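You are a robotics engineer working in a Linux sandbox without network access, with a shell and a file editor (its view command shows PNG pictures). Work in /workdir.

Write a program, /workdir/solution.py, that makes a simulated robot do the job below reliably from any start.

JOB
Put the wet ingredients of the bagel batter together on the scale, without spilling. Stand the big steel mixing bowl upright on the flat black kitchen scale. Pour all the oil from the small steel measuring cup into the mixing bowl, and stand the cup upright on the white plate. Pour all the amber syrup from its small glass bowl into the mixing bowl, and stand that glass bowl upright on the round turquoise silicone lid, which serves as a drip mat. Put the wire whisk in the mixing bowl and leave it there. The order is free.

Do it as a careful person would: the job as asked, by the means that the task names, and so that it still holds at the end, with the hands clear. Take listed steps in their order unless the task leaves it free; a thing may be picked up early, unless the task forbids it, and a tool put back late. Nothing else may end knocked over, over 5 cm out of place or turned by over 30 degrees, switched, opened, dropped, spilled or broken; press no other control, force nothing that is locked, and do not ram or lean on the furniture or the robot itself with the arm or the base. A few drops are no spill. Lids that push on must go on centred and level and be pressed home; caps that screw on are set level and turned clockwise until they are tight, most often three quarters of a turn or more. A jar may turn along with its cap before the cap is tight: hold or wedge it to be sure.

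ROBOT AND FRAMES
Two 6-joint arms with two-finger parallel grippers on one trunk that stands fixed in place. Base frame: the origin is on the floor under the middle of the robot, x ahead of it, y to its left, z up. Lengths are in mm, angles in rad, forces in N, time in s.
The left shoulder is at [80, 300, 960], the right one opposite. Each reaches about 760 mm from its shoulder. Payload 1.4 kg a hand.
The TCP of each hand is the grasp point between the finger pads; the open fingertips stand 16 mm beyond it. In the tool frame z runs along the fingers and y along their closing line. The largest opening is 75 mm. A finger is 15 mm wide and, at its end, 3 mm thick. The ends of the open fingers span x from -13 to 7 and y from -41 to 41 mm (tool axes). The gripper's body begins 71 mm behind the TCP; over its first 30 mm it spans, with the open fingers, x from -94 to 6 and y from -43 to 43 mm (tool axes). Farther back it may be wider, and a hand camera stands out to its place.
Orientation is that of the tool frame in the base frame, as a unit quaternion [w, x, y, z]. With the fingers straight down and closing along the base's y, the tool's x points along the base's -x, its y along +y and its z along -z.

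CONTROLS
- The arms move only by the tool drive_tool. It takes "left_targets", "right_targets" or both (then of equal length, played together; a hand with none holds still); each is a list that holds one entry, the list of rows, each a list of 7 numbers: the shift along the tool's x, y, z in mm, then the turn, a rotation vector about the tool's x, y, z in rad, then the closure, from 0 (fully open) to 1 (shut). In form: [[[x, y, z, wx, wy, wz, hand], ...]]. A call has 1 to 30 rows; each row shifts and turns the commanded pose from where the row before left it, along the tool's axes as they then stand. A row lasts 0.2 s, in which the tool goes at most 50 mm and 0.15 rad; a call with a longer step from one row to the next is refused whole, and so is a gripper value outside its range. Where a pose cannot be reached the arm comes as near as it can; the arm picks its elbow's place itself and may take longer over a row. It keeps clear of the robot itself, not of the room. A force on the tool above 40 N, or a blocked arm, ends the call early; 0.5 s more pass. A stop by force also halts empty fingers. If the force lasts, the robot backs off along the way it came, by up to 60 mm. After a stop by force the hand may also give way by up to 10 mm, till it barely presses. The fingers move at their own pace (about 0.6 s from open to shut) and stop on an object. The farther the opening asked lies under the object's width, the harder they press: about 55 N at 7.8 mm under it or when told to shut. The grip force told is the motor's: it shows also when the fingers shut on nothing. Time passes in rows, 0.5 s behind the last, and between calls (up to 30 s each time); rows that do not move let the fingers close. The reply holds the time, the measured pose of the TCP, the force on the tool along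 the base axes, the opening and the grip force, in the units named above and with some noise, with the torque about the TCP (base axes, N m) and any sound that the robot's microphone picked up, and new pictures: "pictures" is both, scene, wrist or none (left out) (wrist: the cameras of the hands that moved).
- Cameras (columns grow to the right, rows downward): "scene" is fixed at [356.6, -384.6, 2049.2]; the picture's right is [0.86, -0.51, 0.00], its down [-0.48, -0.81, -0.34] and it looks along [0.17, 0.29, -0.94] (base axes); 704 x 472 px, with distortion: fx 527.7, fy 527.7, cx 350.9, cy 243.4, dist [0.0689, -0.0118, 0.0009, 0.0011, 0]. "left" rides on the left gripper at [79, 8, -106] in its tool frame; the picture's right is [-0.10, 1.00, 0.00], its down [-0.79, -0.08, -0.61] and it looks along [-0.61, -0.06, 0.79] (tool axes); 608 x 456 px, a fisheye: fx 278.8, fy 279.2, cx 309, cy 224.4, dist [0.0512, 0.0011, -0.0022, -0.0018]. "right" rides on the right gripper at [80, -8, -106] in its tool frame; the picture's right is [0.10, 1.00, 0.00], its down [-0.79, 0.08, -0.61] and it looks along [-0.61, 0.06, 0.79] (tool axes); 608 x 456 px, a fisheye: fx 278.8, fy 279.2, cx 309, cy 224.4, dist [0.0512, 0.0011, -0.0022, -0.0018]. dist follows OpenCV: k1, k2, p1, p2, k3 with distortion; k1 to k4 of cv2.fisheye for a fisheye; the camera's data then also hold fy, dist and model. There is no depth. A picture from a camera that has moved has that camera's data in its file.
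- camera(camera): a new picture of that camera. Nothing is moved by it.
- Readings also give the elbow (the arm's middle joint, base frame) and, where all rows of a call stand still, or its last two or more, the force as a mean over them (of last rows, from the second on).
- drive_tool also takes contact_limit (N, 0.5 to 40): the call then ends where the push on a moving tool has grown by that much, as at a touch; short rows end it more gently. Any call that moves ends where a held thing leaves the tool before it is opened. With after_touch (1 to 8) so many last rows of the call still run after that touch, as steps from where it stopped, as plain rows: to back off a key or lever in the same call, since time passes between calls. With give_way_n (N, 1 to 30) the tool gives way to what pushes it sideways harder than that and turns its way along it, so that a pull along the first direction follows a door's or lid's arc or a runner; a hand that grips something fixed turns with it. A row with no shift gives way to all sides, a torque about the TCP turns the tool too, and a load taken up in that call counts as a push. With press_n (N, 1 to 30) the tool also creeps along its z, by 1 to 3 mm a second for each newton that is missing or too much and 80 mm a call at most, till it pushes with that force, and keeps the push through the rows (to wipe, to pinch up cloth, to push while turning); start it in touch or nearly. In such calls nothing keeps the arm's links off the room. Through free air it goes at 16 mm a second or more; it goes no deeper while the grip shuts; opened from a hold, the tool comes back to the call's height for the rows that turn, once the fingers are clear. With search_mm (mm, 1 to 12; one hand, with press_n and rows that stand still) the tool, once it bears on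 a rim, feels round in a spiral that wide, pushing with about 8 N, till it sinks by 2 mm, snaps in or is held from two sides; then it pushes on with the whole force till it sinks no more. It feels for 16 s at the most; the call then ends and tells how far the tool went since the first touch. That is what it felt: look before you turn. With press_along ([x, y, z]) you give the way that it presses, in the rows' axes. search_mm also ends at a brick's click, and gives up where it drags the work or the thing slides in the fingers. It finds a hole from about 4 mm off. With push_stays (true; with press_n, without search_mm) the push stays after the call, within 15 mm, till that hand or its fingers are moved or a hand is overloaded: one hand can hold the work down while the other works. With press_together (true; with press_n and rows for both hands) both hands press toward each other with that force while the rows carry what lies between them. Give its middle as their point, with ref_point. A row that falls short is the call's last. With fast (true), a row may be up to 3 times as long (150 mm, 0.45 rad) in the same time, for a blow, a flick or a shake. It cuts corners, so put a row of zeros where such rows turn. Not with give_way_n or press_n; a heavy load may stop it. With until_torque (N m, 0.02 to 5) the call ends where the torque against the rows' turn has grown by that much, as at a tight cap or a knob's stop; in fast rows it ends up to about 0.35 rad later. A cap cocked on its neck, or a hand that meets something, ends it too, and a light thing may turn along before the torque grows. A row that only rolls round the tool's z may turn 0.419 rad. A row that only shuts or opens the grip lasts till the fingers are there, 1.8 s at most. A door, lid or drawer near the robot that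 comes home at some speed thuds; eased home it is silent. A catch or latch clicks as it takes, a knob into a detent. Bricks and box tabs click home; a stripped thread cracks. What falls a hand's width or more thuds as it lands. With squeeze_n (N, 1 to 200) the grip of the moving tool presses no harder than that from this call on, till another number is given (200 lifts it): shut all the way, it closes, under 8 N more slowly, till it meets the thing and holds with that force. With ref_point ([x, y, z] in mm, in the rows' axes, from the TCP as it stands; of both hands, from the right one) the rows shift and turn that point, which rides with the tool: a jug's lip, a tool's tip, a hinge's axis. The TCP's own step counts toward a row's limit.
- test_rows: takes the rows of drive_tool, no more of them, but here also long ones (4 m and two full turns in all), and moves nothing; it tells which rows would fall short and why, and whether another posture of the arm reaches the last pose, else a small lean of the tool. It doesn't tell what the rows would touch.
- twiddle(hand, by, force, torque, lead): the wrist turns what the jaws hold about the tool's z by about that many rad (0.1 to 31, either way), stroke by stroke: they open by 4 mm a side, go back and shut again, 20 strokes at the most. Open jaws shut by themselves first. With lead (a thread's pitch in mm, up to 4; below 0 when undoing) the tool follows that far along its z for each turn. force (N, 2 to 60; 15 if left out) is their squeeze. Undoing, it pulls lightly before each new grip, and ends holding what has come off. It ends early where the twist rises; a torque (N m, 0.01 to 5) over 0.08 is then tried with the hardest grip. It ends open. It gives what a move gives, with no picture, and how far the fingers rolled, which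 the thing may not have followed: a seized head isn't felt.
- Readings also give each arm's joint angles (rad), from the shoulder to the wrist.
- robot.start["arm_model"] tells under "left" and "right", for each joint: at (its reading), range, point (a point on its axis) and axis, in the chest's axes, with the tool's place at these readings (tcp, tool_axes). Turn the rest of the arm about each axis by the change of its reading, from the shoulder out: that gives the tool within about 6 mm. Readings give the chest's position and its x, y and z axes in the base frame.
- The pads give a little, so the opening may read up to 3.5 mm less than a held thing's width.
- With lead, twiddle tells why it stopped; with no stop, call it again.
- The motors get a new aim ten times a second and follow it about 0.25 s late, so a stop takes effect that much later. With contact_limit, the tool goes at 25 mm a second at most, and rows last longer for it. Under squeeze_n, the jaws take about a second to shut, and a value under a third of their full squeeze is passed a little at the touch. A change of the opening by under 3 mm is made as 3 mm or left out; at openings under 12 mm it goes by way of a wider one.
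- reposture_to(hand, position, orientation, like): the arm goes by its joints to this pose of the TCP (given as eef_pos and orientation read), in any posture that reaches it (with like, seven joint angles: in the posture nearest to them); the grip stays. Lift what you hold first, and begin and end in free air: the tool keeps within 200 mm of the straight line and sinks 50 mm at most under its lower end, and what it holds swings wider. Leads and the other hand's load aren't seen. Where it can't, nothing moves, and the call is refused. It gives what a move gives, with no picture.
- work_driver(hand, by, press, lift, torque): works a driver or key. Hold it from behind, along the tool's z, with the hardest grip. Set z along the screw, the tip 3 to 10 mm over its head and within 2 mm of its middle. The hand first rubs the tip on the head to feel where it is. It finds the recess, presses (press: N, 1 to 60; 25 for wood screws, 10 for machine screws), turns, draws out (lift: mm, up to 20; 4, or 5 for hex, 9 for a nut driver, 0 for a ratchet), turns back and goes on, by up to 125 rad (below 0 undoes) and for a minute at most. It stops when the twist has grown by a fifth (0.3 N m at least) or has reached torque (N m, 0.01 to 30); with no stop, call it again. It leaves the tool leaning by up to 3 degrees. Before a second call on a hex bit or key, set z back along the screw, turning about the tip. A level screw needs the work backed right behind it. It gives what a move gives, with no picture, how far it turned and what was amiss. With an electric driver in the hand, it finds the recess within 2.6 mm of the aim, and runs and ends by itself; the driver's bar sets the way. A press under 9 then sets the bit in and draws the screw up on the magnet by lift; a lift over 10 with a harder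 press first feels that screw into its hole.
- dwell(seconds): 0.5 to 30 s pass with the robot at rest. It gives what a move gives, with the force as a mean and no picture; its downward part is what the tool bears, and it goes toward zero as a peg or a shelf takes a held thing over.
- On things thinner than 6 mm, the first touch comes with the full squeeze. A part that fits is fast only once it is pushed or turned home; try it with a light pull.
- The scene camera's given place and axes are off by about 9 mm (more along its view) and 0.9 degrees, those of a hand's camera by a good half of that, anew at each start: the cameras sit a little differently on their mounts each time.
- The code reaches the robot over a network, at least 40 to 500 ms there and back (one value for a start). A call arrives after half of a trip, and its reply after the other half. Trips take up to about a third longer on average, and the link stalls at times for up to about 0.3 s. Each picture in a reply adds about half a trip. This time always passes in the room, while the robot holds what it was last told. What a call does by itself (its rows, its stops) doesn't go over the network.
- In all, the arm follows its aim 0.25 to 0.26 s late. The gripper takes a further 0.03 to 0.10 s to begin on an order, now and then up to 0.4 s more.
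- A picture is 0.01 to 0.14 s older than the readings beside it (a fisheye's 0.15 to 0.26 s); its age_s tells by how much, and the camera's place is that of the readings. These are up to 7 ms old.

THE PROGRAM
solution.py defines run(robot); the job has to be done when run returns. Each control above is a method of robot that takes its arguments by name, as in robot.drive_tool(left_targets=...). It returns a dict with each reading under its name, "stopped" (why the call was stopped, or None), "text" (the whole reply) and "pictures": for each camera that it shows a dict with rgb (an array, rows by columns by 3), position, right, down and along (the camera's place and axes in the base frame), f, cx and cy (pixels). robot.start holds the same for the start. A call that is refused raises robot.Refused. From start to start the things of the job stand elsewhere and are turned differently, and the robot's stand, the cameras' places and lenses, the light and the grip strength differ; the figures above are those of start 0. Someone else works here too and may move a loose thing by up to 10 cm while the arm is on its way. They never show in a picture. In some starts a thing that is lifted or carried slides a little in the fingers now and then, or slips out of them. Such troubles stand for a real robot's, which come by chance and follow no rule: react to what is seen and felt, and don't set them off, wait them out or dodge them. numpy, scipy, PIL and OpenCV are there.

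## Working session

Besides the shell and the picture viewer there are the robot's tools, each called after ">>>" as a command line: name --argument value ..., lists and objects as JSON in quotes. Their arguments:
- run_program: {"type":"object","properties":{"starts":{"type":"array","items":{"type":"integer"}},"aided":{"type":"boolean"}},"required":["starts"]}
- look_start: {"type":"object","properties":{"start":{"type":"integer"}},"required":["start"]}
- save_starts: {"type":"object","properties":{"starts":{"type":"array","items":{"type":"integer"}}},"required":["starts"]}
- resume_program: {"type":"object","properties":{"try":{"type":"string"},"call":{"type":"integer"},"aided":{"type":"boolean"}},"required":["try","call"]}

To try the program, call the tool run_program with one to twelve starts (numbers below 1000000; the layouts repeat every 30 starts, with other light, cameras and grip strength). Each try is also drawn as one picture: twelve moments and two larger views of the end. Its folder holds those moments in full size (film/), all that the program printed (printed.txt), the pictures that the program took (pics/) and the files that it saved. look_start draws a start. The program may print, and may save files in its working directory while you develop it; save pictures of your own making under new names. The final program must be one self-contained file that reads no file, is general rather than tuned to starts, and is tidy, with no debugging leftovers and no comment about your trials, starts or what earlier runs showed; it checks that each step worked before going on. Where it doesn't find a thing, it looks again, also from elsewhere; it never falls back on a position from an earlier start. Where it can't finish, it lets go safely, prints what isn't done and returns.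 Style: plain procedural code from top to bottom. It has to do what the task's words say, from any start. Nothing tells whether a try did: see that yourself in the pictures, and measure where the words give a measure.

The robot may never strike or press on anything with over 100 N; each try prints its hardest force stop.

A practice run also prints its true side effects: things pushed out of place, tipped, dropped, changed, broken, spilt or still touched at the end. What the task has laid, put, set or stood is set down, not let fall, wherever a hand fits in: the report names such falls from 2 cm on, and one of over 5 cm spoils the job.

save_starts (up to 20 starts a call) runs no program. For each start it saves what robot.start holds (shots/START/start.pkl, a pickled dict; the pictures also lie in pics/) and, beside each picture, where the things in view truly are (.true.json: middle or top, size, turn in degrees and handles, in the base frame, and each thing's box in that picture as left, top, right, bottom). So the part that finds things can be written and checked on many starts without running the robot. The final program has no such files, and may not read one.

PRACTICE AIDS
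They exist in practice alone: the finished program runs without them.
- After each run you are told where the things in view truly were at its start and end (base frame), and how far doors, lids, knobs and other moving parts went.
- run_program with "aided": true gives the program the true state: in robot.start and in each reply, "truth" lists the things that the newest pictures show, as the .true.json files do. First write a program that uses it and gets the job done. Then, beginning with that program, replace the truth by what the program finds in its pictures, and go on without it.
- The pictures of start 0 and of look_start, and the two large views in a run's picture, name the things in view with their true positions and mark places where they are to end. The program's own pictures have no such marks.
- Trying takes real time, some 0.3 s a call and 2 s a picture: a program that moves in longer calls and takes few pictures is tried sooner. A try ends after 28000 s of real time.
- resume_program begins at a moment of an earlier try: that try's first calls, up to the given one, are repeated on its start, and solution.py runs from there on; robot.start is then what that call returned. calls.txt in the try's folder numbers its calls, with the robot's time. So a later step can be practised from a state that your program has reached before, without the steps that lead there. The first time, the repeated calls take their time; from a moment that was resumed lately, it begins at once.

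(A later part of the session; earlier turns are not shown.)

```bash
cd /workdir; cat src/b_geo.py src/c_move.py
```

```text
# ---------------------------------------------------------------- shapes and clearance
# A thing is {"at": middle of its underside, "yaw": heading of its long axis}.

COUNTER = 910.0
COUNTER_EDGE = 380.0
BACK_ROW = 850.0
HEIGHT = {"bowl": 125.0, "cup": 52.0, "glass": 50.0, "lid": 20.0, "plate": 20.0, "scale": 18.0, "whisk": 22.0}
RADIUS = {"bowl": 129.0, "cup": 39.0, "glass": 42.0, "lid": 57.0, "plate": 99.0}
WALL = {"bowl": (122.0, 9 * DEG), "cup": (36.5, 2 * DEG), "glass": (39.5, 7 * DEG)}
PROFILE = {
    "bowl": np.array([[0, 0], [54, 0], [76, 19], [100, 45], [114, 75], [122, 121], [129, 123.0]]),
    "cup": np.array([[0, 0], [35, 0], [36, 25], [39, 52.0]]),
    "glass": np.array([[0, 0], [21, 0], [34, 14], [40, 30], [42, 50.0]]),
}
SCALE_HALF = np.array([110.0, 85.0])
CUP_HANDLE = np.array([[x, 0, 51, 9.0] for x in range(48, 121, 12)])
WHISK_BALLS = np.array([[x, 0, 12, 11.0] for x in range(-134, -13, 15)]
                       + [[10, 0, 18, 9], [30, 0, 21, 14], [55, 0, 23, 20], [85, 0, 26, 26], [117, 0, 27, 27]])


def shell_balls(name):
    """Small balls (x, y, z, radius) that cover a thing, in its own frame."""
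    if name == "whisk":
        return WHISK_BALLS
    around = level(np.arange(0, 360, 15 if name == "bowl" else 45) * DEG)
    balls = np.vstack([np.c_[around * r + UP * z, np.zeros(len(around))] for r, z in PROFILE[name][1:]])
    return np.vstack([balls, CUP_HANDLE]) if name == "cup" else balls


def finger_balls(opening):
    balls = [(1, 2, 12, 4), (-3, 3, -2, 8), (4, 6, -20, 9), (-17, 4, -20, 8), (3, 11, -40, 12),
             (-26, 6, -40, 12), (0, 18, -58, 15), (-30, 10, -58, 15), (-62, 10, -62, 13)]
    return np.array([[x, s * (opening / 2 + y), z, r] for s in (1, -1) for x, y, z, r in balls], float)


def hand_balls(hand):
    body = [[x, y, -80, 18] for x in (-10, -44, -78) for y in (-28, 0, 28)]
    barrel = [[-44, 0, z, 32] for z in (-112, -145, -180)]
    y = -8.0 * SIDE[hand]
    stalk = [[10, y, -128, 7], [35, y, -124, 7], [58, y, -120, 7], [86, y, -115, 16]]
    return np.array(body + barrel + stalk, float)


def placed(balls, position, axes):
    """Balls of a frame in the base frame: middles (poses x balls x 3) and radii."""
    return position[..., None, :] + balls[:, :3] @ inverse(axes), balls[:, 3]


def arm_balls(hand, q):
    shoulder, elbow, end, wrist, link = arm_chain(hand, q)[:5]
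    along = unit(end - elbow)
    root = elbow + 14 * along + 58 * np.cross(along, link[..., 1])
    middles = [shoulder + (elbow - shoulder) * t for t in (0.5, 0.75)] + [elbow]
    middles += [root + (end - root) * t for t in np.linspace(0, 1, 7)] + [wrist + 65 * link[..., 2]]
    return np.stack(middles, -2), np.array([36, 36, 42] + [32] * 6 + [36, 40.0])


def box_distance(outside):
    """Signed distance to a box, from how far a point lies beyond each pair of its sides."""
    return norm(np.maximum(outside, 0)) + np.minimum(outside.max(-1), 0)


def distance_to(name, thing, points):
    local = (points - thing["at"]) @ about(2, thing["yaw"])
    half = HEIGHT[name] / 2
    above = np.abs(local[..., 2:] - half) - half
    if name == "scale":
        return box_distance(np.concatenate([np.abs(local[..., :2]) - SCALE_HALF, above], -1))
    if name == "whisk":
        return (norm(local[..., None, :] - WHISK_BALLS[::2, :3]) - WHISK_BALLS[::2, 3] - 3).min(-1)
    radial = norm(local[..., :2])[..., None]
    if name == "bowl":
        start, step = PROFILE[name][:-1], np.diff(PROFILE[name], axis=0)
        offset = np.concatenate([radial, local[..., 2:]], -1)[..., None, :] - start
        share = np.clip((offset * step).sum(-1) / (step**2).sum(-1), 0, 1)
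        return norm(offset - share[..., None] * step).min(-1)
    distance = box_distance(np.concatenate([radial - RADIUS[name], above], -1))
    if name == "cup":
        return np.minimum(distance, box_distance(np.abs(local - [82, 0, 50]) - [45, 10, 3]))
    return distance


def gap(middles, radii, things, skip=()):
    """Least room between the balls and the counter, the row of jars at its back and the things."""
    room = np.full(middles.shape[:-1], 500.0)
    if "counter" not in skip:
        room = box_distance(np.stack([COUNTER_EDGE - middles[..., 0], middles[..., 2] - COUNTER], -1))
        jars = np.stack([BACK_ROW + 25 - middles[..., 0], middles[..., 2] - COUNTER - 130], -1)
        room = np.minimum(room, box_distance(jars))
    for name, thing in things.items():
        if name not in skip:
            room = np.minimum(room, distance_to(name, thing, middles))
    return (room - radii).min(-1)


def assess(hand, position, axes, things, opening, touching=(), load=None):
    """Slack to the joint limits and room around the arm for tool poses.

    The fingers, and the load (balls in the tool frame), may touch what `touching` names.
    """
    q, slack = solve_arm(hand, position, axes)
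    room = np.full(slack.shape, -99.0)
    near = slack > -3
    if near.any():
        position, axes = position[near], axes[near]
        links, link_radii = arm_balls(hand, q[near])
        body, body_radii = placed(hand_balls(hand), position, axes)
        front = finger_balls(opening) if load is None else np.vstack([finger_balls(opening), load])
        own = (norm(links[:, :-1] - body[:, -1:]) - link_radii[:-1] - body_radii[-1]).min(-1)
        room[near] = np.minimum.reduce([gap(links, link_radii, things), gap(body, body_radii, things),
                                        gap(*placed(front, position, axes), things, touching), own - 10])
    return slack, room


def pinch_pose(name, at, azimuth, side, dip, depth):
    """Tool poses that pinch a vessel's wall.

    The azimuth points from the pinch to the vessel's middle. The fingers run along the wall,
    one way or the other by `side`, dip by `dip` and end `depth` under the rim.
    """
    radius, flare = WALL[name]
    inward, dip = level(azimuth), np.asarray(dip, float)[..., None]
    down = inward * np.sin(flare) - UP * np.cos(flare)
    along = np.asarray(side)[..., None] * np.cross(inward, UP)
    z = np.cos(dip) * along + np.sin(dip) * down
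    x = np.cos(dip) * down - np.sin(dip) * along
    tip = at + UP * HEIGHT[name] - radius * inward + depth * (down + 0.45 * along / np.tan(dip))
    return tip - 16 * z, np.stack([x, np.cross(z, x), z], -1)


def grid(*values):
    """All combinations of the values, as one array for each."""
    return np.array(list(itertools.product(*values)), float).T


# ---------------------------------------------------------------- motion
# bot holds the robot, its last readings, each hand's commanded pose and grip, and the things.

FULL_OPENING = 75.0


class Setback(Exception):
    """A step did not work as planned."""


def measured(bot, hand):
    w, x, y, z = bot["readings"][hand + "_orientation"]
    return np.array(bot["readings"][hand + "_eef_pos"]), Rotation.from_quat([x, y, z, w]).as_matrix()


def opening_of(bot, hand):
    return bot["readings"][hand + "_grip_width"]


def drive(bot, hand, positions, axes, **options):
    """Command these tool poses, one a row."""
    for first in range(0, len(positions), 30):
        p, r = bot["aim"][hand]
        p = np.concatenate([p[None], positions[first:first + 30]])
        r = np.concatenate([r[None], axes[first:first + 30]])
        back = inverse(r[:-1])
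        rows = np.c_[apply(back, np.diff(p, axis=0)), turn_of(back @ r[1:]), np.full(len(back), bot["grip"][hand])]
        bot["readings"] = bot["robot"].drive_tool(**{hand + "_targets": [rows.tolist()]}, **options)
        bot["aim"][hand] = p[-1], r[-1]
        if bot["readings"]["stopped"]:
            bot["aim"][hand] = measured(bot, hand)
            raise Setback(f"the {hand} arm was stopped: {bot['readings']['stopped']}")


def rest(bot, hand, rows=2, **options):
    p, r = bot["aim"][hand]
    drive(bot, hand, np.tile(p, (rows, 1)), np.tile(r, (rows, 1, 1)), **options)


def set_opening(bot, hand, opening, rows=4, **options):
    bot["grip"][hand] = float(np.clip(1 - opening / FULL_OPENING, 0, 1))
    rest(bot, hand, rows, **options)


def sample(path, index):
    """The poses of a path at fractional indices."""
    positions, axes = path
    low = np.clip(np.floor(index).astype(int), 0, len(positions) - 2)
    share = (index - low)[:, None]
    return (positions[low] + share * (positions[low + 1] - positions[low]),
            axes[low] @ turn(share * turn_of(inverse(axes[low]) @ axes[low + 1])))


def follow(bot, hand, path, speed=1.0):
    """Run along a path, starting and ending softly; speed 1 peaks at 210 mm/s and 0.6 rad/s."""
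    positions, axes = path
    steps = np.maximum(norm(np.diff(positions, axis=0)) / 42, norm(turn_of(inverse(axes[:-1]) @ axes[1:])) / 0.12)
    length = np.r_[0, np.cumsum(steps + 1e-6)] / speed
    count = int(np.ceil(length[-1])) + 3
    pace = np.minimum(np.minimum(np.arange(1, count + 1), np.arange(count, 0, -1)), 4)
    index = np.interp(np.cumsum(pace) / pace.sum() * length[-1], length, np.arange(len(length)))
    drive(bot, hand, *sample(path, np.r_[index, index[-1]]))


def line(start, goal, count=12):
    return sample((np.array([start[0], goal[0]]), np.array([start[1], goal[1]])), np.linspace(0, 1, count))


def reachable(hand, position, axes):
    """The poses themselves or, beyond the arm's limits, poses near them."""
    q = np.clip(solve_arm(hand, position, axes)[0], JOINT_LOW + 0.01, JOINT_HIGH - 0.01)
    q[..., 1:4] += np.maximum(ELBOW_ZERO - np.pi / 2 + 0.07 - q[..., 2:3], 0) * [-0.49, 1, -0.51]
    return tool_pose(hand, np.clip(q, JOINT_LOW + 0.01, JOINT_HIGH - 0.01))


def glide(bot, hand, goal, speed=0.4):
    follow(bot, hand, reachable(hand, *line(bot["aim"][hand], goal)), speed)


def settle(bot, hand, goal, tries=4, within=1.5):
    """Move the command on until the soft arm reads the goal pose."""
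    for _ in range(tries):
        position, axes = measured(bot, hand)
        shift, twist = goal[0] - position, turn_of(goal[1] @ axes.T)
        if norm(shift) < within and norm(twist) < 1.2 * DEG:
            break
        beyond = bot["aim"][hand][0] + shift - goal[0]
        beyond *= min(1, 22 / (norm(beyond) + 1e-9))
        glide(bot, hand, (goal[0] + beyond, turn(twist) @ bot["aim"][hand][1]))


def swing(hand, stops, upright=None):
    """A path through these joint angles; the tool axis `upright` is kept vertical."""
    q = [stops[0][None]]
    for a, b in zip(stops, stops[1:]):
        q.append(np.linspace(a, b, int(np.abs(b - a).max() / 0.04) + 3)[1:])
    positions, axes = tool_pose(hand, np.concatenate(q))
    if upright is not None:
        ends = np.linspace(-1, 1, len(axes))[:, None]
        axes = turn(np.cross(axes @ upright, UP) * np.minimum(6 * (1 - np.abs(ends)), 1)) @ axes
    return positions, axes


def via_points(hand, pose, upright):
    """Joint angles above and nearer to the shoulder than a pose."""
    inward = -unit((pose[0] - arm_base(hand)) * [1, 1, 0])
    up, back = grid([40, 90, 150], [0, 70, 150, 230])
    q, slack = solve_arm(hand, pose[0] + np.outer(up, UP) + np.outer(back, inward), np.tile(pose[1], (len(up), 1, 1)))
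    points = list(q[slack > 2])
    if upright is None:
        q = solve_arm(hand, *pose)[0]
        points += [q - [0, lift, 0, 0, 0, 0] for lift in (0.25, 0.5)] + [np.r_[q[0], -0.3, 1.3, 1.0, q[4:]]]
    return points


def find_route(bot, hand, goal, load=None, upright=None, touching=(), margin=25):
    """A path to the goal that keeps the margin, or as much room as its two ends have."""
    start = bot["aim"][hand]
    first, last = solve_arm(hand, *start)[0], solve_arm(hand, *goal)[0]
    leaving, arriving = via_points(hand, start, upright), via_points(hand, goal, upright)
    options = [[]] + [[q] for q in leaving + arriving] + [[a, b] for a in leaving for b in arriving]
    options.sort(key=lambda via: norm(np.diff([first] + via + [last], axis=0)).sum() + 0.1 * len(via))
    best, best_spare = None, -np.inf
    for via in options[:120]:
        path = swing(hand, [first] + via + [last], upright)
        slack = solve_arm(hand, *path)[1]
        if slack.min() < min(slack[0], slack[-1], 1) - 1:
            continue
        room = assess(hand, *path, bot["things"], opening_of(bot, hand), touching, load)[1]
        way = np.r_[0, np.cumsum(norm(np.diff(path[0], axis=0)))]
        wanted = np.minimum(margin, np.minimum(room[0] + 0.15 * way, room[-1] + 0.15 * (way[-1] - way)) - 3)
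        spare = (room - wanted).min()
        if spare > best_spare:
            best, best_spare = path, spare
        if spare >= 0:
            break
    if best_spare < 8 - margin:
        raise Setback(f"no free way for the {hand} arm")
    return best


def travel(bot, hand, goal, speed=1.0, **load):
    follow(bot, hand, find_route(bot, hand, goal, **load), speed)
```

```bash
cd /workdir; cat dev/world.py dev/e2.py dev/e3.py dev/mk.sh dev/fake.py
```

```text
import json,pickle
NAMES={'steel mixing bowl':'bowl','measuring cup':'cup','glass syrup bowl':'glass','silicone cup lid':'lid','side plate':'plate','kitchen scale pan':'scale','whisk':'whisk'}
def true_things(T):
    out={}
    for t in T:
        n=NAMES.get(t['name'])
        if not n: continue
        if n=='scale': out[n]={'at':np.array([t['top'][0]-18,t['top'][1],910.]),'yaw':0.}; continue
        c=np.array(t['centre'],float); yaw=t['yaw']*DEG; c[2]=t['foot_top_z'][0]
        if n=='cup': c-=43.5*level(yaw)
        out[n]={'at':c,'yaw':yaw,'tilt':t.get('tilt'),'c':t['centre']}
    return out
def start_things(s): return true_things(json.load(open(f'/workdir/shots/{s}/pics/000_scene.true.json'))['things'])
np.set_printoptions(precision=1,suppress=True,linewidth=170)
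LOG=[]
def rep(bot,hand,tag):
    p,R=measured(bot,hand); a,A=bot['aim'][hand]; r=bot['readings']
    print(tag,hand,'t',r['time'],'p',p,'lag',p-a,turn_of(R@A.T)/DEG,'F',r[hand+'_wrist_force'],'w',r[hand+'_grip_width'],r[hand+'_gripper_force'])
def shot(bot,cam,tag,name=None):
    r=bot['robot'].camera(camera=cam); LOG.append((tag,cam,{k:v for k,v in bot['readings'].items() if k!='pictures'},r))
    pickle.dump(LOG,open('log.pkl','wb'))
    T=true_things(r['truth'])
    if name in T: print('   ',tag,name,T[name])
    return T
def boot(robot):
    bot={'robot':robot,'readings':robot.start,'grip':{'left':0.,'right':0.}}
    bot['aim']={h:measured(bot,h) for h in SIDE}; bot['things']=true_things(robot.start['truth'])
    return bot
def tuck(bot,h):
    q=solve_arm(h,*bot['aim'][h])[0]; q2=np.r_[q[0],-0.45,1.45,1.1,q[4:]]
    follow(bot,h,swing(h,[q,q2]))
def load_of(name,thing,pose):
    b=shell_balls(name).copy(); b[:,:3]=(b[:,:3]@about(2,thing['yaw']).T+thing['at']-pose[0])@pose[1]; return b
def choose(bot,hand,name,at,dips,depth,opening,lift,sides=(1,-1)):
    az,side,dip=grid(np.arange(-180,180,5)*DEG,sides,np.array(dips)*DEG)
    p,R=pinch_pose(name,at,az,side,dip,depth); T=dict(bot['things']); T[name]=dict(T[name],at=at)
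    s,r=assess(hand,p,R,T,opening,[name]); s2,r2=assess(hand,p+UP*lift,R,T,opening,[name])
    sc=np.minimum.reduce([s,r,s2,r2])+0.01*np.minimum(s,s2); i=sc.argmax(); print('choose',name,az[i]/DEG,side[i],dip[i]/DEG,sc[i])
    return (p[i],R[i]),side[i],dip[i]
def pick(bot,hand,name,g,opening,lift):
    set_opening(bot,hand,opening,1)
    pre=(g[0]+UP*lift,g[1]); travel(bot,hand,pre,touching=[name]); settle(bot,hand,pre); rep(bot,hand,'pre'); shot(bot,hand,name+' pre')
    glide(bot,hand,(bot['aim'][hand][0]-UP*lift,bot['aim'][hand][1])); settle(bot,hand,g); rep(bot,hand,'at'); shot(bot,hand,name+' at',name)
    set_opening(bot,hand,0,5); rep(bot,hand,'shut'); shot(bot,hand,name+' shut',name)
    glide(bot,hand,(g[0]+UP*lift,g[1])); settle(bot,hand,(g[0]+UP*lift,g[1])); rep(bot,hand,'lift'); shot(bot,hand,name+' lift',name)
def put(bot,hand,name,g,opening,lift):
    for k in range(8):
        glide(bot,hand,(bot['aim'][hand][0]-UP*(lift-10 if k==0 else 6),bot['aim'][hand][1])); rest(bot,hand,2); rep(bot,hand,'down')
    shot(bot,hand,name+' down',name)
    glide(bot,hand,(bot['aim'][hand][0]+UP*12,bot['aim'][hand][1]))
    set_opening(bot,hand,opening); rep(bot,hand,'open'); shot(bot,hand,name+' open',name)
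    glide(bot,hand,(g[0]+UP*(lift+10),g[1])); shot(bot,hand,name+' left',name)
def move_bowl(bot):
    T=bot['things']; h='right'
    g,side,dip=choose(bot,h,'bowl',T['bowl']['at'],[36],26,50,60,[1])
    pick(bot,h,'bowl',g,50,60)
    goal=T['scale']['at']+[18,0,18]; load=load_of('bowl',T['bowl'],g)
    g2,_,_=choose(bot,h,'bowl',goal,[36],26,50,40,[1])
    del T['bowl']
    travel(bot,h,(g2[0]+UP*40,g2[1]),0.6,load=load,upright=g[1].T@UP); settle(bot,h,(g2[0]+UP*40,g2[1]))
    put(bot,h,'bowl',g2,50,40); T['bowl']={'at':goal,'yaw':0.}
def run(robot):
    bot=boot(robot); tuck(bot,'right'); tuck(bot,'left')
    print(robot.test_rows(right_targets=[[[0,0,30,0,0,0,0],[0,0,500,0,0,0,0]]]))
    move_bowl(bot)
    T=bot['things']; h='right'
    g,side,dip=choose(bot,h,'glass',T['glass']['at'],[30,33],14,35,50,[1])
    pick(bot,h,'glass',g,35,50)
    h='left'
    g,side,dip=choose(bot,h,'cup',T['cup']['at'],[30,33],16,35,50,[-1])
    pick(bot,h,'cup',g,35,50)
#!/bin/bash
cd /workdir; cat src/a_kin.py src/b_geo.py src/c_move.py dev/world.py "$@" > solution.py
import pickle,sys,json,runpy,numpy as np
sys.path.insert(0,'/workdir/dev')
from base import *
class Fake:
    def __init__(s,n):
        s.start=pickle.load(open(f'/workdir/shots/{n}/start.pkl','rb')); s.start['truth']=json.load(open(f'/workdir/shots/{n}/pics/000_scene.true.json'))['things']
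        s.cur=dict(s.start); s.P={h:pose(s.start,h) for h in SG}
    def drive_tool(s,**k):
        for h in SG:
            if h+'_targets' in k:
                p,R=s.P[h]
                for r in k[h+'_targets'][0]:
                    assert np.linalg.norm(r[:3])<=50 and np.linalg.norm(r[3:6])<=0.15,r
                    p=p+R@r[:3]; R=R@ex(r[3:6])
                s.cur[h+'_grip_width']=75*(1-r[6]); s.P[h]=p,R; q=Rot.from_matrix(R).as_quat(); s.cur[h+'_eef_pos']=list(p); s.cur[h+'_orientation']=[q[3],*q[:3]]
                j=ik(h,p,R)[0]; s.cur[h+'_joint angles']=[j[0],j[1],0,*j[2:]]
        return dict(s.cur)
    def camera(s,**k): return dict(s.cur)
    def test_rows(s,**k): return {}
    def dwell(s,**k): return dict(s.cur)
if __name__=='__main__':
    import os; os.chdir('/tmp'); runpy.run_path('/workdir/solution.py')['run'](Fake(int(sys.argv[1])))
```

>>> run_program --starts '[19]' --aided true

```text
start 19: the program ran to its end; ended at 121 s after 82 calls; force stops 0; side effects: syrup bowl is still touched; measuring cup is still touched; picture: runs/009_start19/film.png
truly, at the start (base frame, mm): steel mixing bowl middle [500.0, -418.0, 972.0], turned 97.0 degrees; kitchen scale pan top [628.0, -60.0, 928.0], turned -90.0 degrees; measuring cup middle [732.0, 160.0, 936.0], turned 0.0 degrees; side plate middle [473.0, 290.0, 920.0], turned -107.0 degrees; glass syrup bowl middle [705.0, -206.0, 935.0], turned 1.0 degrees; silicone cup lid middle [720.0, -350.0, 920.0], turned -90.0 degrees; whisk middle [440.0, -50.0, 937.0], turned 90.0 degrees; baking unit top drawer middle [609.0, 250.0, 723.0], slid to 0.0 (shut 0.0, open 380.0); bowl cupboard drawer middle [609.0, -375.0, 734.0], slid to 0.0 (shut 0.0, open 380.0)
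truly, at the end (base frame, mm): steel mixing bowl middle [657.0, -59.0, 990.0], turned 102.0 degrees; kitchen scale pan top [628.0, -60.0, 928.0], turned -90.0 degrees; measuring cup middle [729.0, 163.0, 992.0], turned -2.0 degrees; side plate middle [473.0, 290.0, 920.0], turned -107.0 degrees; glass syrup bowl middle [704.0, -208.0, 986.0], turned -4.0 degrees; silicone cup lid middle [720.0, -350.0, 920.0], turned -90.0 degrees; whisk middle [440.0, -50.0, 937.0], turned 90.0 degrees; lid middle [910.0, -215.0, 1004.0], turned -90.0 degrees; seed mix jar middle [910.0, -215.0, 959.0], turned -90.0 degrees; kitchen scale middle [610.0, -60.0, 919.0], turned -90.0 degrees; egg middle [870.0, -392.0, 936.0], turned 167.0 degrees; kitchen scale tare button middle [524.0, -115.0, 929.0], slid to -0.0 (shut 0.0, open 2.0); egg bowl middle [885.0, -390.0, 935.0], turned -90.0 degrees; lid middle [910.0, -100.0, 1029.0], turned -90.0 degrees; coconut oil jar middle [910.0, -100.0, 971.0], turned -90.0 degrees; pastry brush middle [879.0, 46.0, 914.0], turned 82.0 degrees
truly, parts that move: baking unit top drawer slides from 0 (shut) to 380 (open) mm: 0 at the start, 0 to 0 on the way, 0 at the end; bowl cupboard drawer slides from 0 (shut) to 380 (open) mm: 0 at the start, 0 to 0 on the way, 0 at the end; kitchen scale tare button slides from 0 (shut) to 2 (open) mm: -0 at the start, -0 to -0 on the way, -0 at the end
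own right t 58.4 p [ 593.9 -171.6 1029.6] lag [-1.3 -1.5 -8.2] [-1.5  2.1  0.3] F [4.2, 1.1, 1.5] w 16.0 60.6
down right t 61.0 p [ 594.6 -171.1 1027.8] lag [-0.6 -1.  -4. ] [-1.1  1.5  0.2] F [2.7, 0.8, 2.3] w 16.0 60.1
down right t 63.7 p [ 595.  -171.2 1023.4] lag [-0.2 -1.1 -2.4] [-1.   1.   0.1] F [2.1, 1.0, 1.8] w 15.6 59.7
    bowl down bowl {'at': array([650., -58., 910.]), 'yaw': 1.8849555921538759, 'tilt': 10, 'c': [650.0, -58.0, 997.0]}
open right t 67.2 p [ 597.3 -169.6 1032.9] lag [ 2.1  0.5 -4.9] [-0.4  0.2 -0.1] F [-1.3, 0.1, -1.3] w 50.4 0.1
    bowl open bowl {'at': array([657., -59., 928.]), 'yaw': 1.7976891295541595, 'tilt': 0, 'c': [657.0, -59.0, 990.0]}
    bowl left bowl {'at': array([657., -59., 928.]), 'yaw': 1.7976891295541595, 'tilt': 0, 'c': [657.0, -59.0, 990.0]}
choose glass 95.0 1.0 33.0 17.990547047805496
pre right t 77.3 p [ 704.9 -244.9 1004.4] lag [1.  1.7 5.4] [ 0.3 -0.5  0.1] F [-4.1, -0.2, -0.8] w 35.2 0.1
at right t 86.0 p [ 705.2 -245.6  959.6] lag [ 1.7  0.3 -7.4] [-0.1  0.8  0.1] F [-1.2, -0.6, -0.5] w 35.2 0.1
    glass at glass {'at': array([ 702., -208.,  910.]), 'yaw': -0.03490658503988659, 'tilt': 0, 'c': [702.0, -208.0, 935.0]}
shut right t 88.0 p [ 705.1 -245.5  959.6] lag [ 1.6  0.4 -7.4] [-0.   0.8  0.2] F [0.4, 0.9, -0.4] w 6.8 59.8
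    glass shut glass {'at': array([ 704., -206.,  908.]), 'yaw': -0.06981317007977318, 'tilt': 3, 'c': [704.0, -206.0, 936.0]}
lift right t 96.6 p [ 704.3 -246.4 1008.4] lag [ -0.8  -3.5 -18.2] [-0.7  2.6 -0.4] F [-1.0, -0.6, -2.2] w 6.8 59.7
    glass lift glass {'at': array([ 703., -208.,  957.]), 'yaw': -0.06981317007977318, 'tilt': 3, 'c': [703.0, -208.0, 984.0]}
choose cup -75.0 -1.0 33.0 19.201709613786726
pre left t 108.0 p [677.5 193.9 995.7] lag [ 0.9 -0.1 -8.6] [ 0.   1.  -0.2] F [4.9, -1.2, 0.1] w 35.2 0.1
at left t 113.5 p [677.5 193.8 954.9] lag [ 6.2 -2.2  1.9] [-0.4 -1.7  0.1] F [3.2, -0.5, 1.3] w 35.2 0.4
    cup at cup {'at': array([686.5, 161. , 910. ]), 'yaw': 0.0, 'tilt': 0, 'c': [730.0, 161.0, 936.0]}
shut left t 115.5 p [676.9 193.8 961.8] lag [ 5.6 -2.2  8.8] [-0.5 -2.2  0.2] F [3.4, -0.9, 0.7] w 7.2 60.0
    cup shut cup {'at': array([686.5, 163.8, 907. ]), 'yaw': -0.017453292519943295, 'tilt': 12, 'c': [730.0, 163.0, 950.0]}
lift left t 121.0 p [ 676.6  194.7 1004.6] lag [-6.2  2.  -6.1] [0.6 2.1 0. ] F [-4.6, 1.2, -1.8] w 7.2 60.1
    cup lift cup {'at': array([685.5, 164.5, 949. ]), 'yaw': -0.03490658503988659, 'tilt': 11, 'c': [729.0, 163.0, 992.0]}
```

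```bash
cd /workdir; cat runs/009_start19/printed.txt; ls runs/009_start19/pics
```

```text
{'stopped': None, 'text': 'right hand would fall short: row 2 (row 2: the arm is stretched; short by 31.0 mm and 0.0 rad; no clear posture reaches the last pose from here; it does with the tool turned by [-0.384, -0.349, 0.035] rad about the base axes)', 'right hand would fall short': 'row 2 (row 2: the arm is stretched; short by 31.0 mm and 0.0 rad; no clear posture reaches the last pose from here; it does with the tool turned by [-0.384, -0.349, 0.035] rad about the base axes)', 'truth': [{'name': 'steel mixing bowl', 'centre': [500.0, -418.0, 972.0], 'size': [260.0, 256.0, 125.0], 'yaw': 97.0, 'tilt': 0, 'foot_top_z': [910.0, 1035.0]}, {'name': 'kitchen scale pan', 'top': [628.0, -60.0, 928.0], 'size': [146.0, 140.0], 'yaw': -90.0}, {'name': 'measuring cup', 'centre': [732.0, 160.0, 936.0], 'size': [165.0, 78.0, 52.0], 'yaw': 0.0, 'tilt': 0, 'foot_top_z': [910.0, 962.0], 'handles': [[781.0, 160.0, 960.0]]}, {'name': 'side plate', 'centre': [473.0, 290.0, 920.0], 'size': [200.0, 197.0, 20.0], 'yaw': -107.0, 'tilt': 0, 'foot_top_z': [910.0, 930.0]}, {'name': 'glass syrup bowl', 'centre': [705.0, -206.0, 935.0], 'size': [84.0, 84.0, 50.0], 'yaw': 1.0, 'tilt': 0, 'foot_top_z': [910.0, 960.0]}, {'name': 'silicone cup lid', 'centre': [720.0, -350.0, 920.0], 'size': [114.0, 114.0, 20.0], 'yaw': -90.0, 'tilt': 0, 'foot_top_z': [910.0, 930.0]}, {'name': 'whisk', 'centre': [440.0, -50.0, 937.0], 'size': [289.0, 56.0, 53.0], 'yaw': 90.0, 'tilt': 0, 'foot_top_z': [910.0, 963.0], 'handles': [[442.0, -130.0, 924.0]]}], 'pictures': {}}
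choose bowl 55.0 1.0 36.0 24.020570640675345
pre right t 17.1 p [ 435.1 -517.4 1076.7] lag [ 1.3 -0.7  1.5] [-0.3 -0.1  0. ] F [1.3, -1.4, 2.2] w 50.0 0.0
at right t 19.5 p [ 433.8 -516.8 1017.4] lag [-0.  -0.1  2.2] [-0.2 -0.   0.1] F [1.2, 0.0, 1.3] w 50.0 0.0
    bowl at bowl {'at': array([ 500., -418.,  910.]), 'yaw': 1.6929693744344996, 'tilt': 0, 'c': [500.0, -418.0, 972.0]}
shut right t 21.4 p [ 432.5 -517.9 1016.4] lag [-1.3 -1.2  1.2] [-0.3  0.5 -0. ] F [-0.6, 0.0, 0.2] w 16.0 59.9
    bowl shut bowl {'at': array([ 508., -416.,  910.]), 'yaw': 1.6406094968746698, 'tilt': 0, 'c': [508.0, -416.0, 973.0]}
lift right t 30.4 p [ 432.  -518.1 1070.2] lag [ -8.8  -1.7 -29.3] [ 0.9  5.9 -0.7] F [3.4, -1.2, -3.9] w 16.0 59.5
    bowl lift bowl {'at': array([ 509., -417.,  961.]), 'yaw': 1.6406094968746698, 'tilt': 1, 'c': [509.0, -417.0, 1025.0]}
choose bowl 70.0 1.0 36.0 23.86170827018919
down right t 45.3 p [ 587.1 -175.4 1035.9] lag [ -8.1  -5.3 -31.9] [-3.6  6.1  0.3] F [4.5, 2.1, 0.5] w 16.0 60.1
down right t 47.9 p [ 588.8 -174.4 1034.7] lag [ -6.4  -4.3 -27.1] [-3.3  5.4  0.2] F [6.3, 2.1, -0.2] w 16.0 60.2
down right t 50.5 p [ 589.3 -173.6 1033.5] lag [ -5.9  -3.5 -22.3] [-2.8  4.6  0.3] F [5.2, 2.1, 0.8] w 16.0 60.3
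down right t 53.2 p [ 589.5 -173.8 1032.5] lag [ -5.7  -3.7 -17.3] [-2.4  3.8  0.4] F [4.9, 2.1, 2.5] w 16.0 59.7
down right t 55.8 p [ 592.2 -172.8 1031.2] lag [ -3.   -2.7 -12.6] [-1.9  2.8  0.3] F [4.2, 2.4, 2.4] w 16.0 59.8
down right t 58.4 p [ 593.9 -171.6 1029.6] lag [-1.3 -1.5 -8.2] [-1.5  2.1  0.3] F [4.2, 1.1, 1.5] w 16.0 60.6
down right t 61.0 p [ 594.6 -171.1 1027.8] lag [-0.6 -1.  -4. ] [-1.1  1.5  0.2] F [2.7, 0.8, 2.3] w 16.0 60.1
down right t 63.7 p [ 595.  -171.2 1023.4] lag [-0.2 -1.1 -2.4] [-1.   1.   0.1] F [2.1, 1.0, 1.8] w 15.6 59.7
    bowl down bowl {'at': array([650., -58., 910.]), 'yaw': 1.8849555921538759, 'tilt': 10, 'c': [650.0, -58.0, 997.0]}
open right t 67.2 p [ 597.3 -169.6 1032.9] lag [ 2.1  0.5 -4.9] [-0.4  0.2 -0.1] F [-1.3, 0.1, -1.3] w 50.4 0.1
    bowl open bowl {'at': array([657., -59., 928.]), 'yaw': 1.7976891295541595, 'tilt': 0, 'c': [657.0, -59.0, 990.0]}
    bowl left bowl {'at': array([657., -59., 928.]), 'yaw': 1.7976891295541595, 'tilt': 0, 'c': [657.0, -59.0, 990.0]}
choose glass 95.0 1.0 33.0 17.990547047805496
pre right t 77.3 p [ 704.9 -244.9 1004.4] lag [1.  1.7 5.4] [ 0.3 -0.5  0.1] F [-4.1, -0.2, -0.8] w 35.2 0.1
at right t 86.0 p [ 705.2 -245.6  959.6] lag [ 1.7  0.3 -7.4] [-0.1  0.8  0.1] F [-1.2, -0.6, -0.5] w 35.2 0.1
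    glass at glass {'at': array([ 702., -208.,  910.]), 'yaw': -0.03490658503988659, 'tilt': 0, 'c': [702.0, -208.0, 935.0]}
shut right t 88.0 p [ 705.1 -245.5  959.6] lag [ 1.6  0.4 -7.4] [-0.   0.8  0.2] F [0.4, 0.9, -0.4] w 6.8 59.8
    glass shut glass {'at': array([ 704., -206.,  908.]), 'yaw': -0.06981317007977318, 'tilt': 3, 'c': [704.0, -206.0, 936.0]}
lift right t 96.6 p [ 704.3 -246.4 1008.4] lag [ -0.8  -3.5 -18.2] [-0.7  2.6 -0.4] F [-1.0, -0.6, -2.2] w 6.8 59.7
    glass lift glass {'at': array([ 703., -208.,  957.]), 'yaw': -0.06981317007977318, 'tilt': 3, 'c': [703.0, -208.0, 984.0]}
choose cup -75.0 -1.0 33.0 19.201709613786726
pre left t 108.0 p [677.5 193.9 995.7] lag [ 0.9 -0.1 -8.6] [ 0.   1.  -0.2] F [4.9, -1.2, 0.1] w 35.2 0.1
at left t 113.5 p [677.5 193.8 954.9] lag [ 6.2 -2.2  1.9] [-0.4 -1.7  0.1] F [3.2, -0.5, 1.3] w 35.2 0.4
    cup at cup {'at': array([686.5, 161. , 910. ]), 'yaw': 0.0, 'tilt': 0, 'c': [730.0, 161.0, 936.0]}
shut left t 115.5 p [676.9 193.8 961.8] lag [ 5.6 -2.2  8.8] [-0.5 -2.2  0.2] F [3.4, -0.9, 0.7] w 7.2 60.0
    cup shut cup {'at': array([686.5, 163.8, 907. ]), 'yaw': -0.017453292519943295, 'tilt': 12, 'c': [730.0, 163.0, 950.0]}
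lift left t 121.0 p [ 676.6  194.7 1004.6] lag [-6.2  2.  -6.1] [0.6 2.1 0. ] F [-4.6, 1.2, -1.8] w 7.2 60.1
    cup lift cup {'at': array([685.5, 164.5, 949. ]), 'yaw': -0.03490658503988659, 'tilt': 11, 'c': [729.0, 163.0, 992.0]}
000_left.json
000_left.png
000_right.json
000_right.png
000_scene.json
000_scene.png
012_right.json
012_right.png
015_right.json
015_right.png
017_right.json
017_right.png
025_right.json
025_right.png
053_right.json
053_right.png
056_right.json
056_right.png
059_right.json
059_right.png
064_right.json
064_right.png
071_right.json
071_right.png
074_right.json
074_right.png
081_right.json
081_right.png
090_left.json
090_left.png
094_left.json
094_left.png
097_left.json
097_left.png
101_left.json
101_left.png
```

View /workdir/runs/009_start19/film.png

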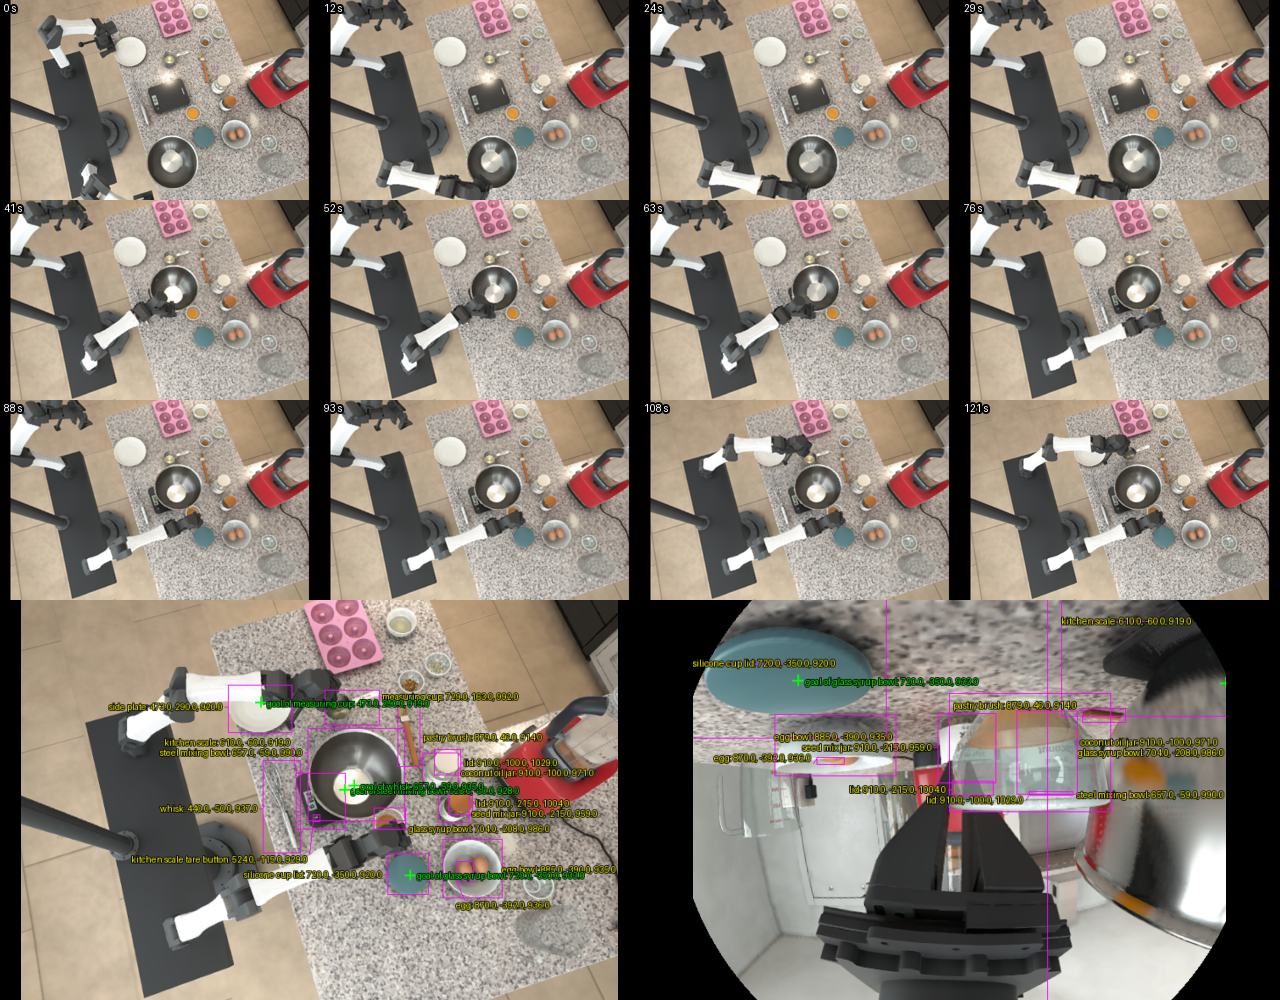

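```bash
cd /workdir; cat dev/mont.py; cat dev/base.py | head -60; P=runs/009_start19/pics; python3 dev/mont.py dev/m0.png 3 $P/012_right.png $P/015_right.png $P/017_right.png $P/025_right.png $P/053_right.png $P/059_right.png;  python3 dev/mont.py dev/m1.png 3 $P/064_right.png $P/071_right.png $P/081_right.png $P/090_left.png $P/094_left.png $P/101_left.png
```

```text
import sys,cv2,numpy as np
out=sys.argv[1]; n=int(sys.argv[2]); fs=sys.argv[3:]
ims=[]
for f in fs:
    im=cv2.imread(f); im=im[::-1,::-1].copy() if im.shape[1]==608 else im; im=cv2.resize(im,(608,int(456) if im.shape[1]==608 else 408),interpolation=cv2.INTER_AREA); im=np.pad(im,((0,456-im.shape[0]),(0,0),(0,0)))
    cv2.putText(im,f.split('/')[-1][:-4],(5,20),0,0.6,(0,0,255),2); ims.append(im)
while len(ims)%n: ims.append(np.zeros_like(ims[0]))
cv2.imwrite(out,np.vstack([np.hstack(ims[i:i+n]) for i in range(0,len(ims),n)]))
import numpy as np, cv2
from scipy.spatial.transform import Rotation as Rot
np.set_printoptions(precision=2,suppress=True,linewidth=170)
D=np.pi/180
def Rx(a): c,s=np.cos(a),np.sin(a); return np.array([[1,0,0],[0,c,-s],[0,s,c]])
def Ry(a): c,s=np.cos(a),np.sin(a); return np.array([[c,0,s],[0,1,0],[-s,0,c]])
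def Rz(a): c,s=np.cos(a),np.sin(a); return np.array([[c,-s,0],[s,c,0],[0,0,1]])
C0=np.array([[0,0,1],[0,1,0],[-1,0,0.]])
SG={'left':-1,'right':1}
L1,L2,L3,LZ,LX=264.,252.25,74.,166.3,44.
BEND=1.8110
LO=np.array([-2.583,-1.536,0.035,-1.536,0.035,-2.059]); HI=np.array([3.019,2.059,3.054,1.536,3.107,2.059])
def base(h): return np.array([60.,-300.*SG[h],960.])
def chain(h,q):
    s=SG[h]; H=Rz(s*q[0]); S=base(h)+H@[20,0,0]
    E=S+H@Ry(q[1]-np.pi/2)@[L1,0,0]
    J=E+H@Ry(q[1]+q[2]-BEND)@[L2,0,0]
    K=H@Ry(q[1]+q[2]+q[3]-np.pi/2)
    W=J+K@[L3,0,0]
    R=K@Rz(-s*(q[4]-np.pi/2))@Rx(s*q[5])@C0
    return S,E,J,W,W+R@[LX,0,LZ],R
def fk(h,q): return chain(h,q)[4:]
def ik(h,p,R):
    s=SG[h]; W=p-R@[LX,0,LZ]-base(h)
    psi=np.arctan2(W[1],W[0]); M=Rz(-psi)@R@C0.T
    yaw=np.arcsin(np.clip(M[1,0],-1,1)); a3=np.arctan2(-M[2,0],M[0,0]); roll=np.arctan2(-M[1,2],M[1,1])
    r=np.hypot(W[0],W[1])-20-L3*np.cos(a3); z=W[2]+L3*np.sin(a3)
    d=np.hypot(r,z); c=np.clip((d*d-L1*L1-L2*L2)/(2*L1*L2),-1,1); e=np.arccos(c)
    a1=np.arctan2(-z,r)-np.arctan2(L2*np.sin(e),L1+L2*np.cos(e))
    q1=a1+np.pi/2; q2=a1+e+BEND-q1; q3=a3+np.pi/2-q1-q2
    return np.array([s*psi,q1,q2,q3,np.pi/2-s*yaw,s*roll]), L1+L2-d
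def quatR(q): return Rot.from_quat([q[1],q[2],q[3],q[0]]).as_matrix()
def rv(R): return Rot.from_matrix(R).as_rotvec()
def ex(v): return Rot.from_rotvec(v).as_matrix()
def pose(r,h): return np.array(r[h+'_eef_pos']),quatR(r[h+'_orientation'])
def joints(r,h): q=r[h+'_joint angles']; return np.array([q[0],q[1],q[3],q[4],q[5],q[6]])
def ori(head,pitch,roll=0.): return Rz(head)@Ry(pitch)@Rx(roll)@C0
def project(c,P):
    P=np.asarray(P,float); X=(P-c['position'])@np.array([c['right'],c['down'],c['along']]).T
    k=c['dist']
    if c['model']=='fisheye':
        r=np.hypot(X[...,0],X[...,1])+1e-9; t=np.arctan2(r,X[...,2]); t2=t*t
        g=t*(1+t2*(k[0]+t2*(k[1]+t2*(k[2]+t2*k[3]))))/r; x,y=X[...,0]*g,X[...,1]*g
    else:
        a,b=X[...,0]/X[...,2],X[...,1]/X[...,2]; r2=a*a+b*b; g=1+r2*(k[0]+r2*(k[1]+r2*k[4]))
        x=a*g+2*k[2]*a*b+k[3]*(r2+2*a*a); y=b*g+k[2]*(r2+2*b*b)+2*k[3]*a*b
    return np.stack([c['cx']+c['f']*x,c['cy']+c['fy']*y],-1)
def rays(c,uv):
    uv=np.asarray(uv,float).reshape(-1,2); k=np.array(c['dist'],float)
    x=(uv[:,0]-c['cx'])/c['f']; y=(uv[:,1]-c['cy'])/c['fy']
    if c['model']=='fisheye':
        r=np.hypot(x,y)+1e-9; t=r.copy()
        for _ in range(12):
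            t2=t*t; t=r/(1+t2*(k[0]+t2*(k[1]+t2*(k[2]+t2*k[3]))))
        X=np.c_[x/r*np.sin(t),y/r*np.sin(t),np.cos(t)]
    else:
        u=cv2.undistortPoints(np.c_[x,y][:,None],np.eye(3),k)[:,0]; X=np.c_[u,np.ones(len(u))]; X/=np.linalg.norm(X,axis=1)[:,None]
    return X@np.array([c['right'],c['down'],c['along']])
def onplane(c,uv,z):
    d=rays(c,uv); return c['position']+d*((z-c['position'][2])/d[:,2:3])
```

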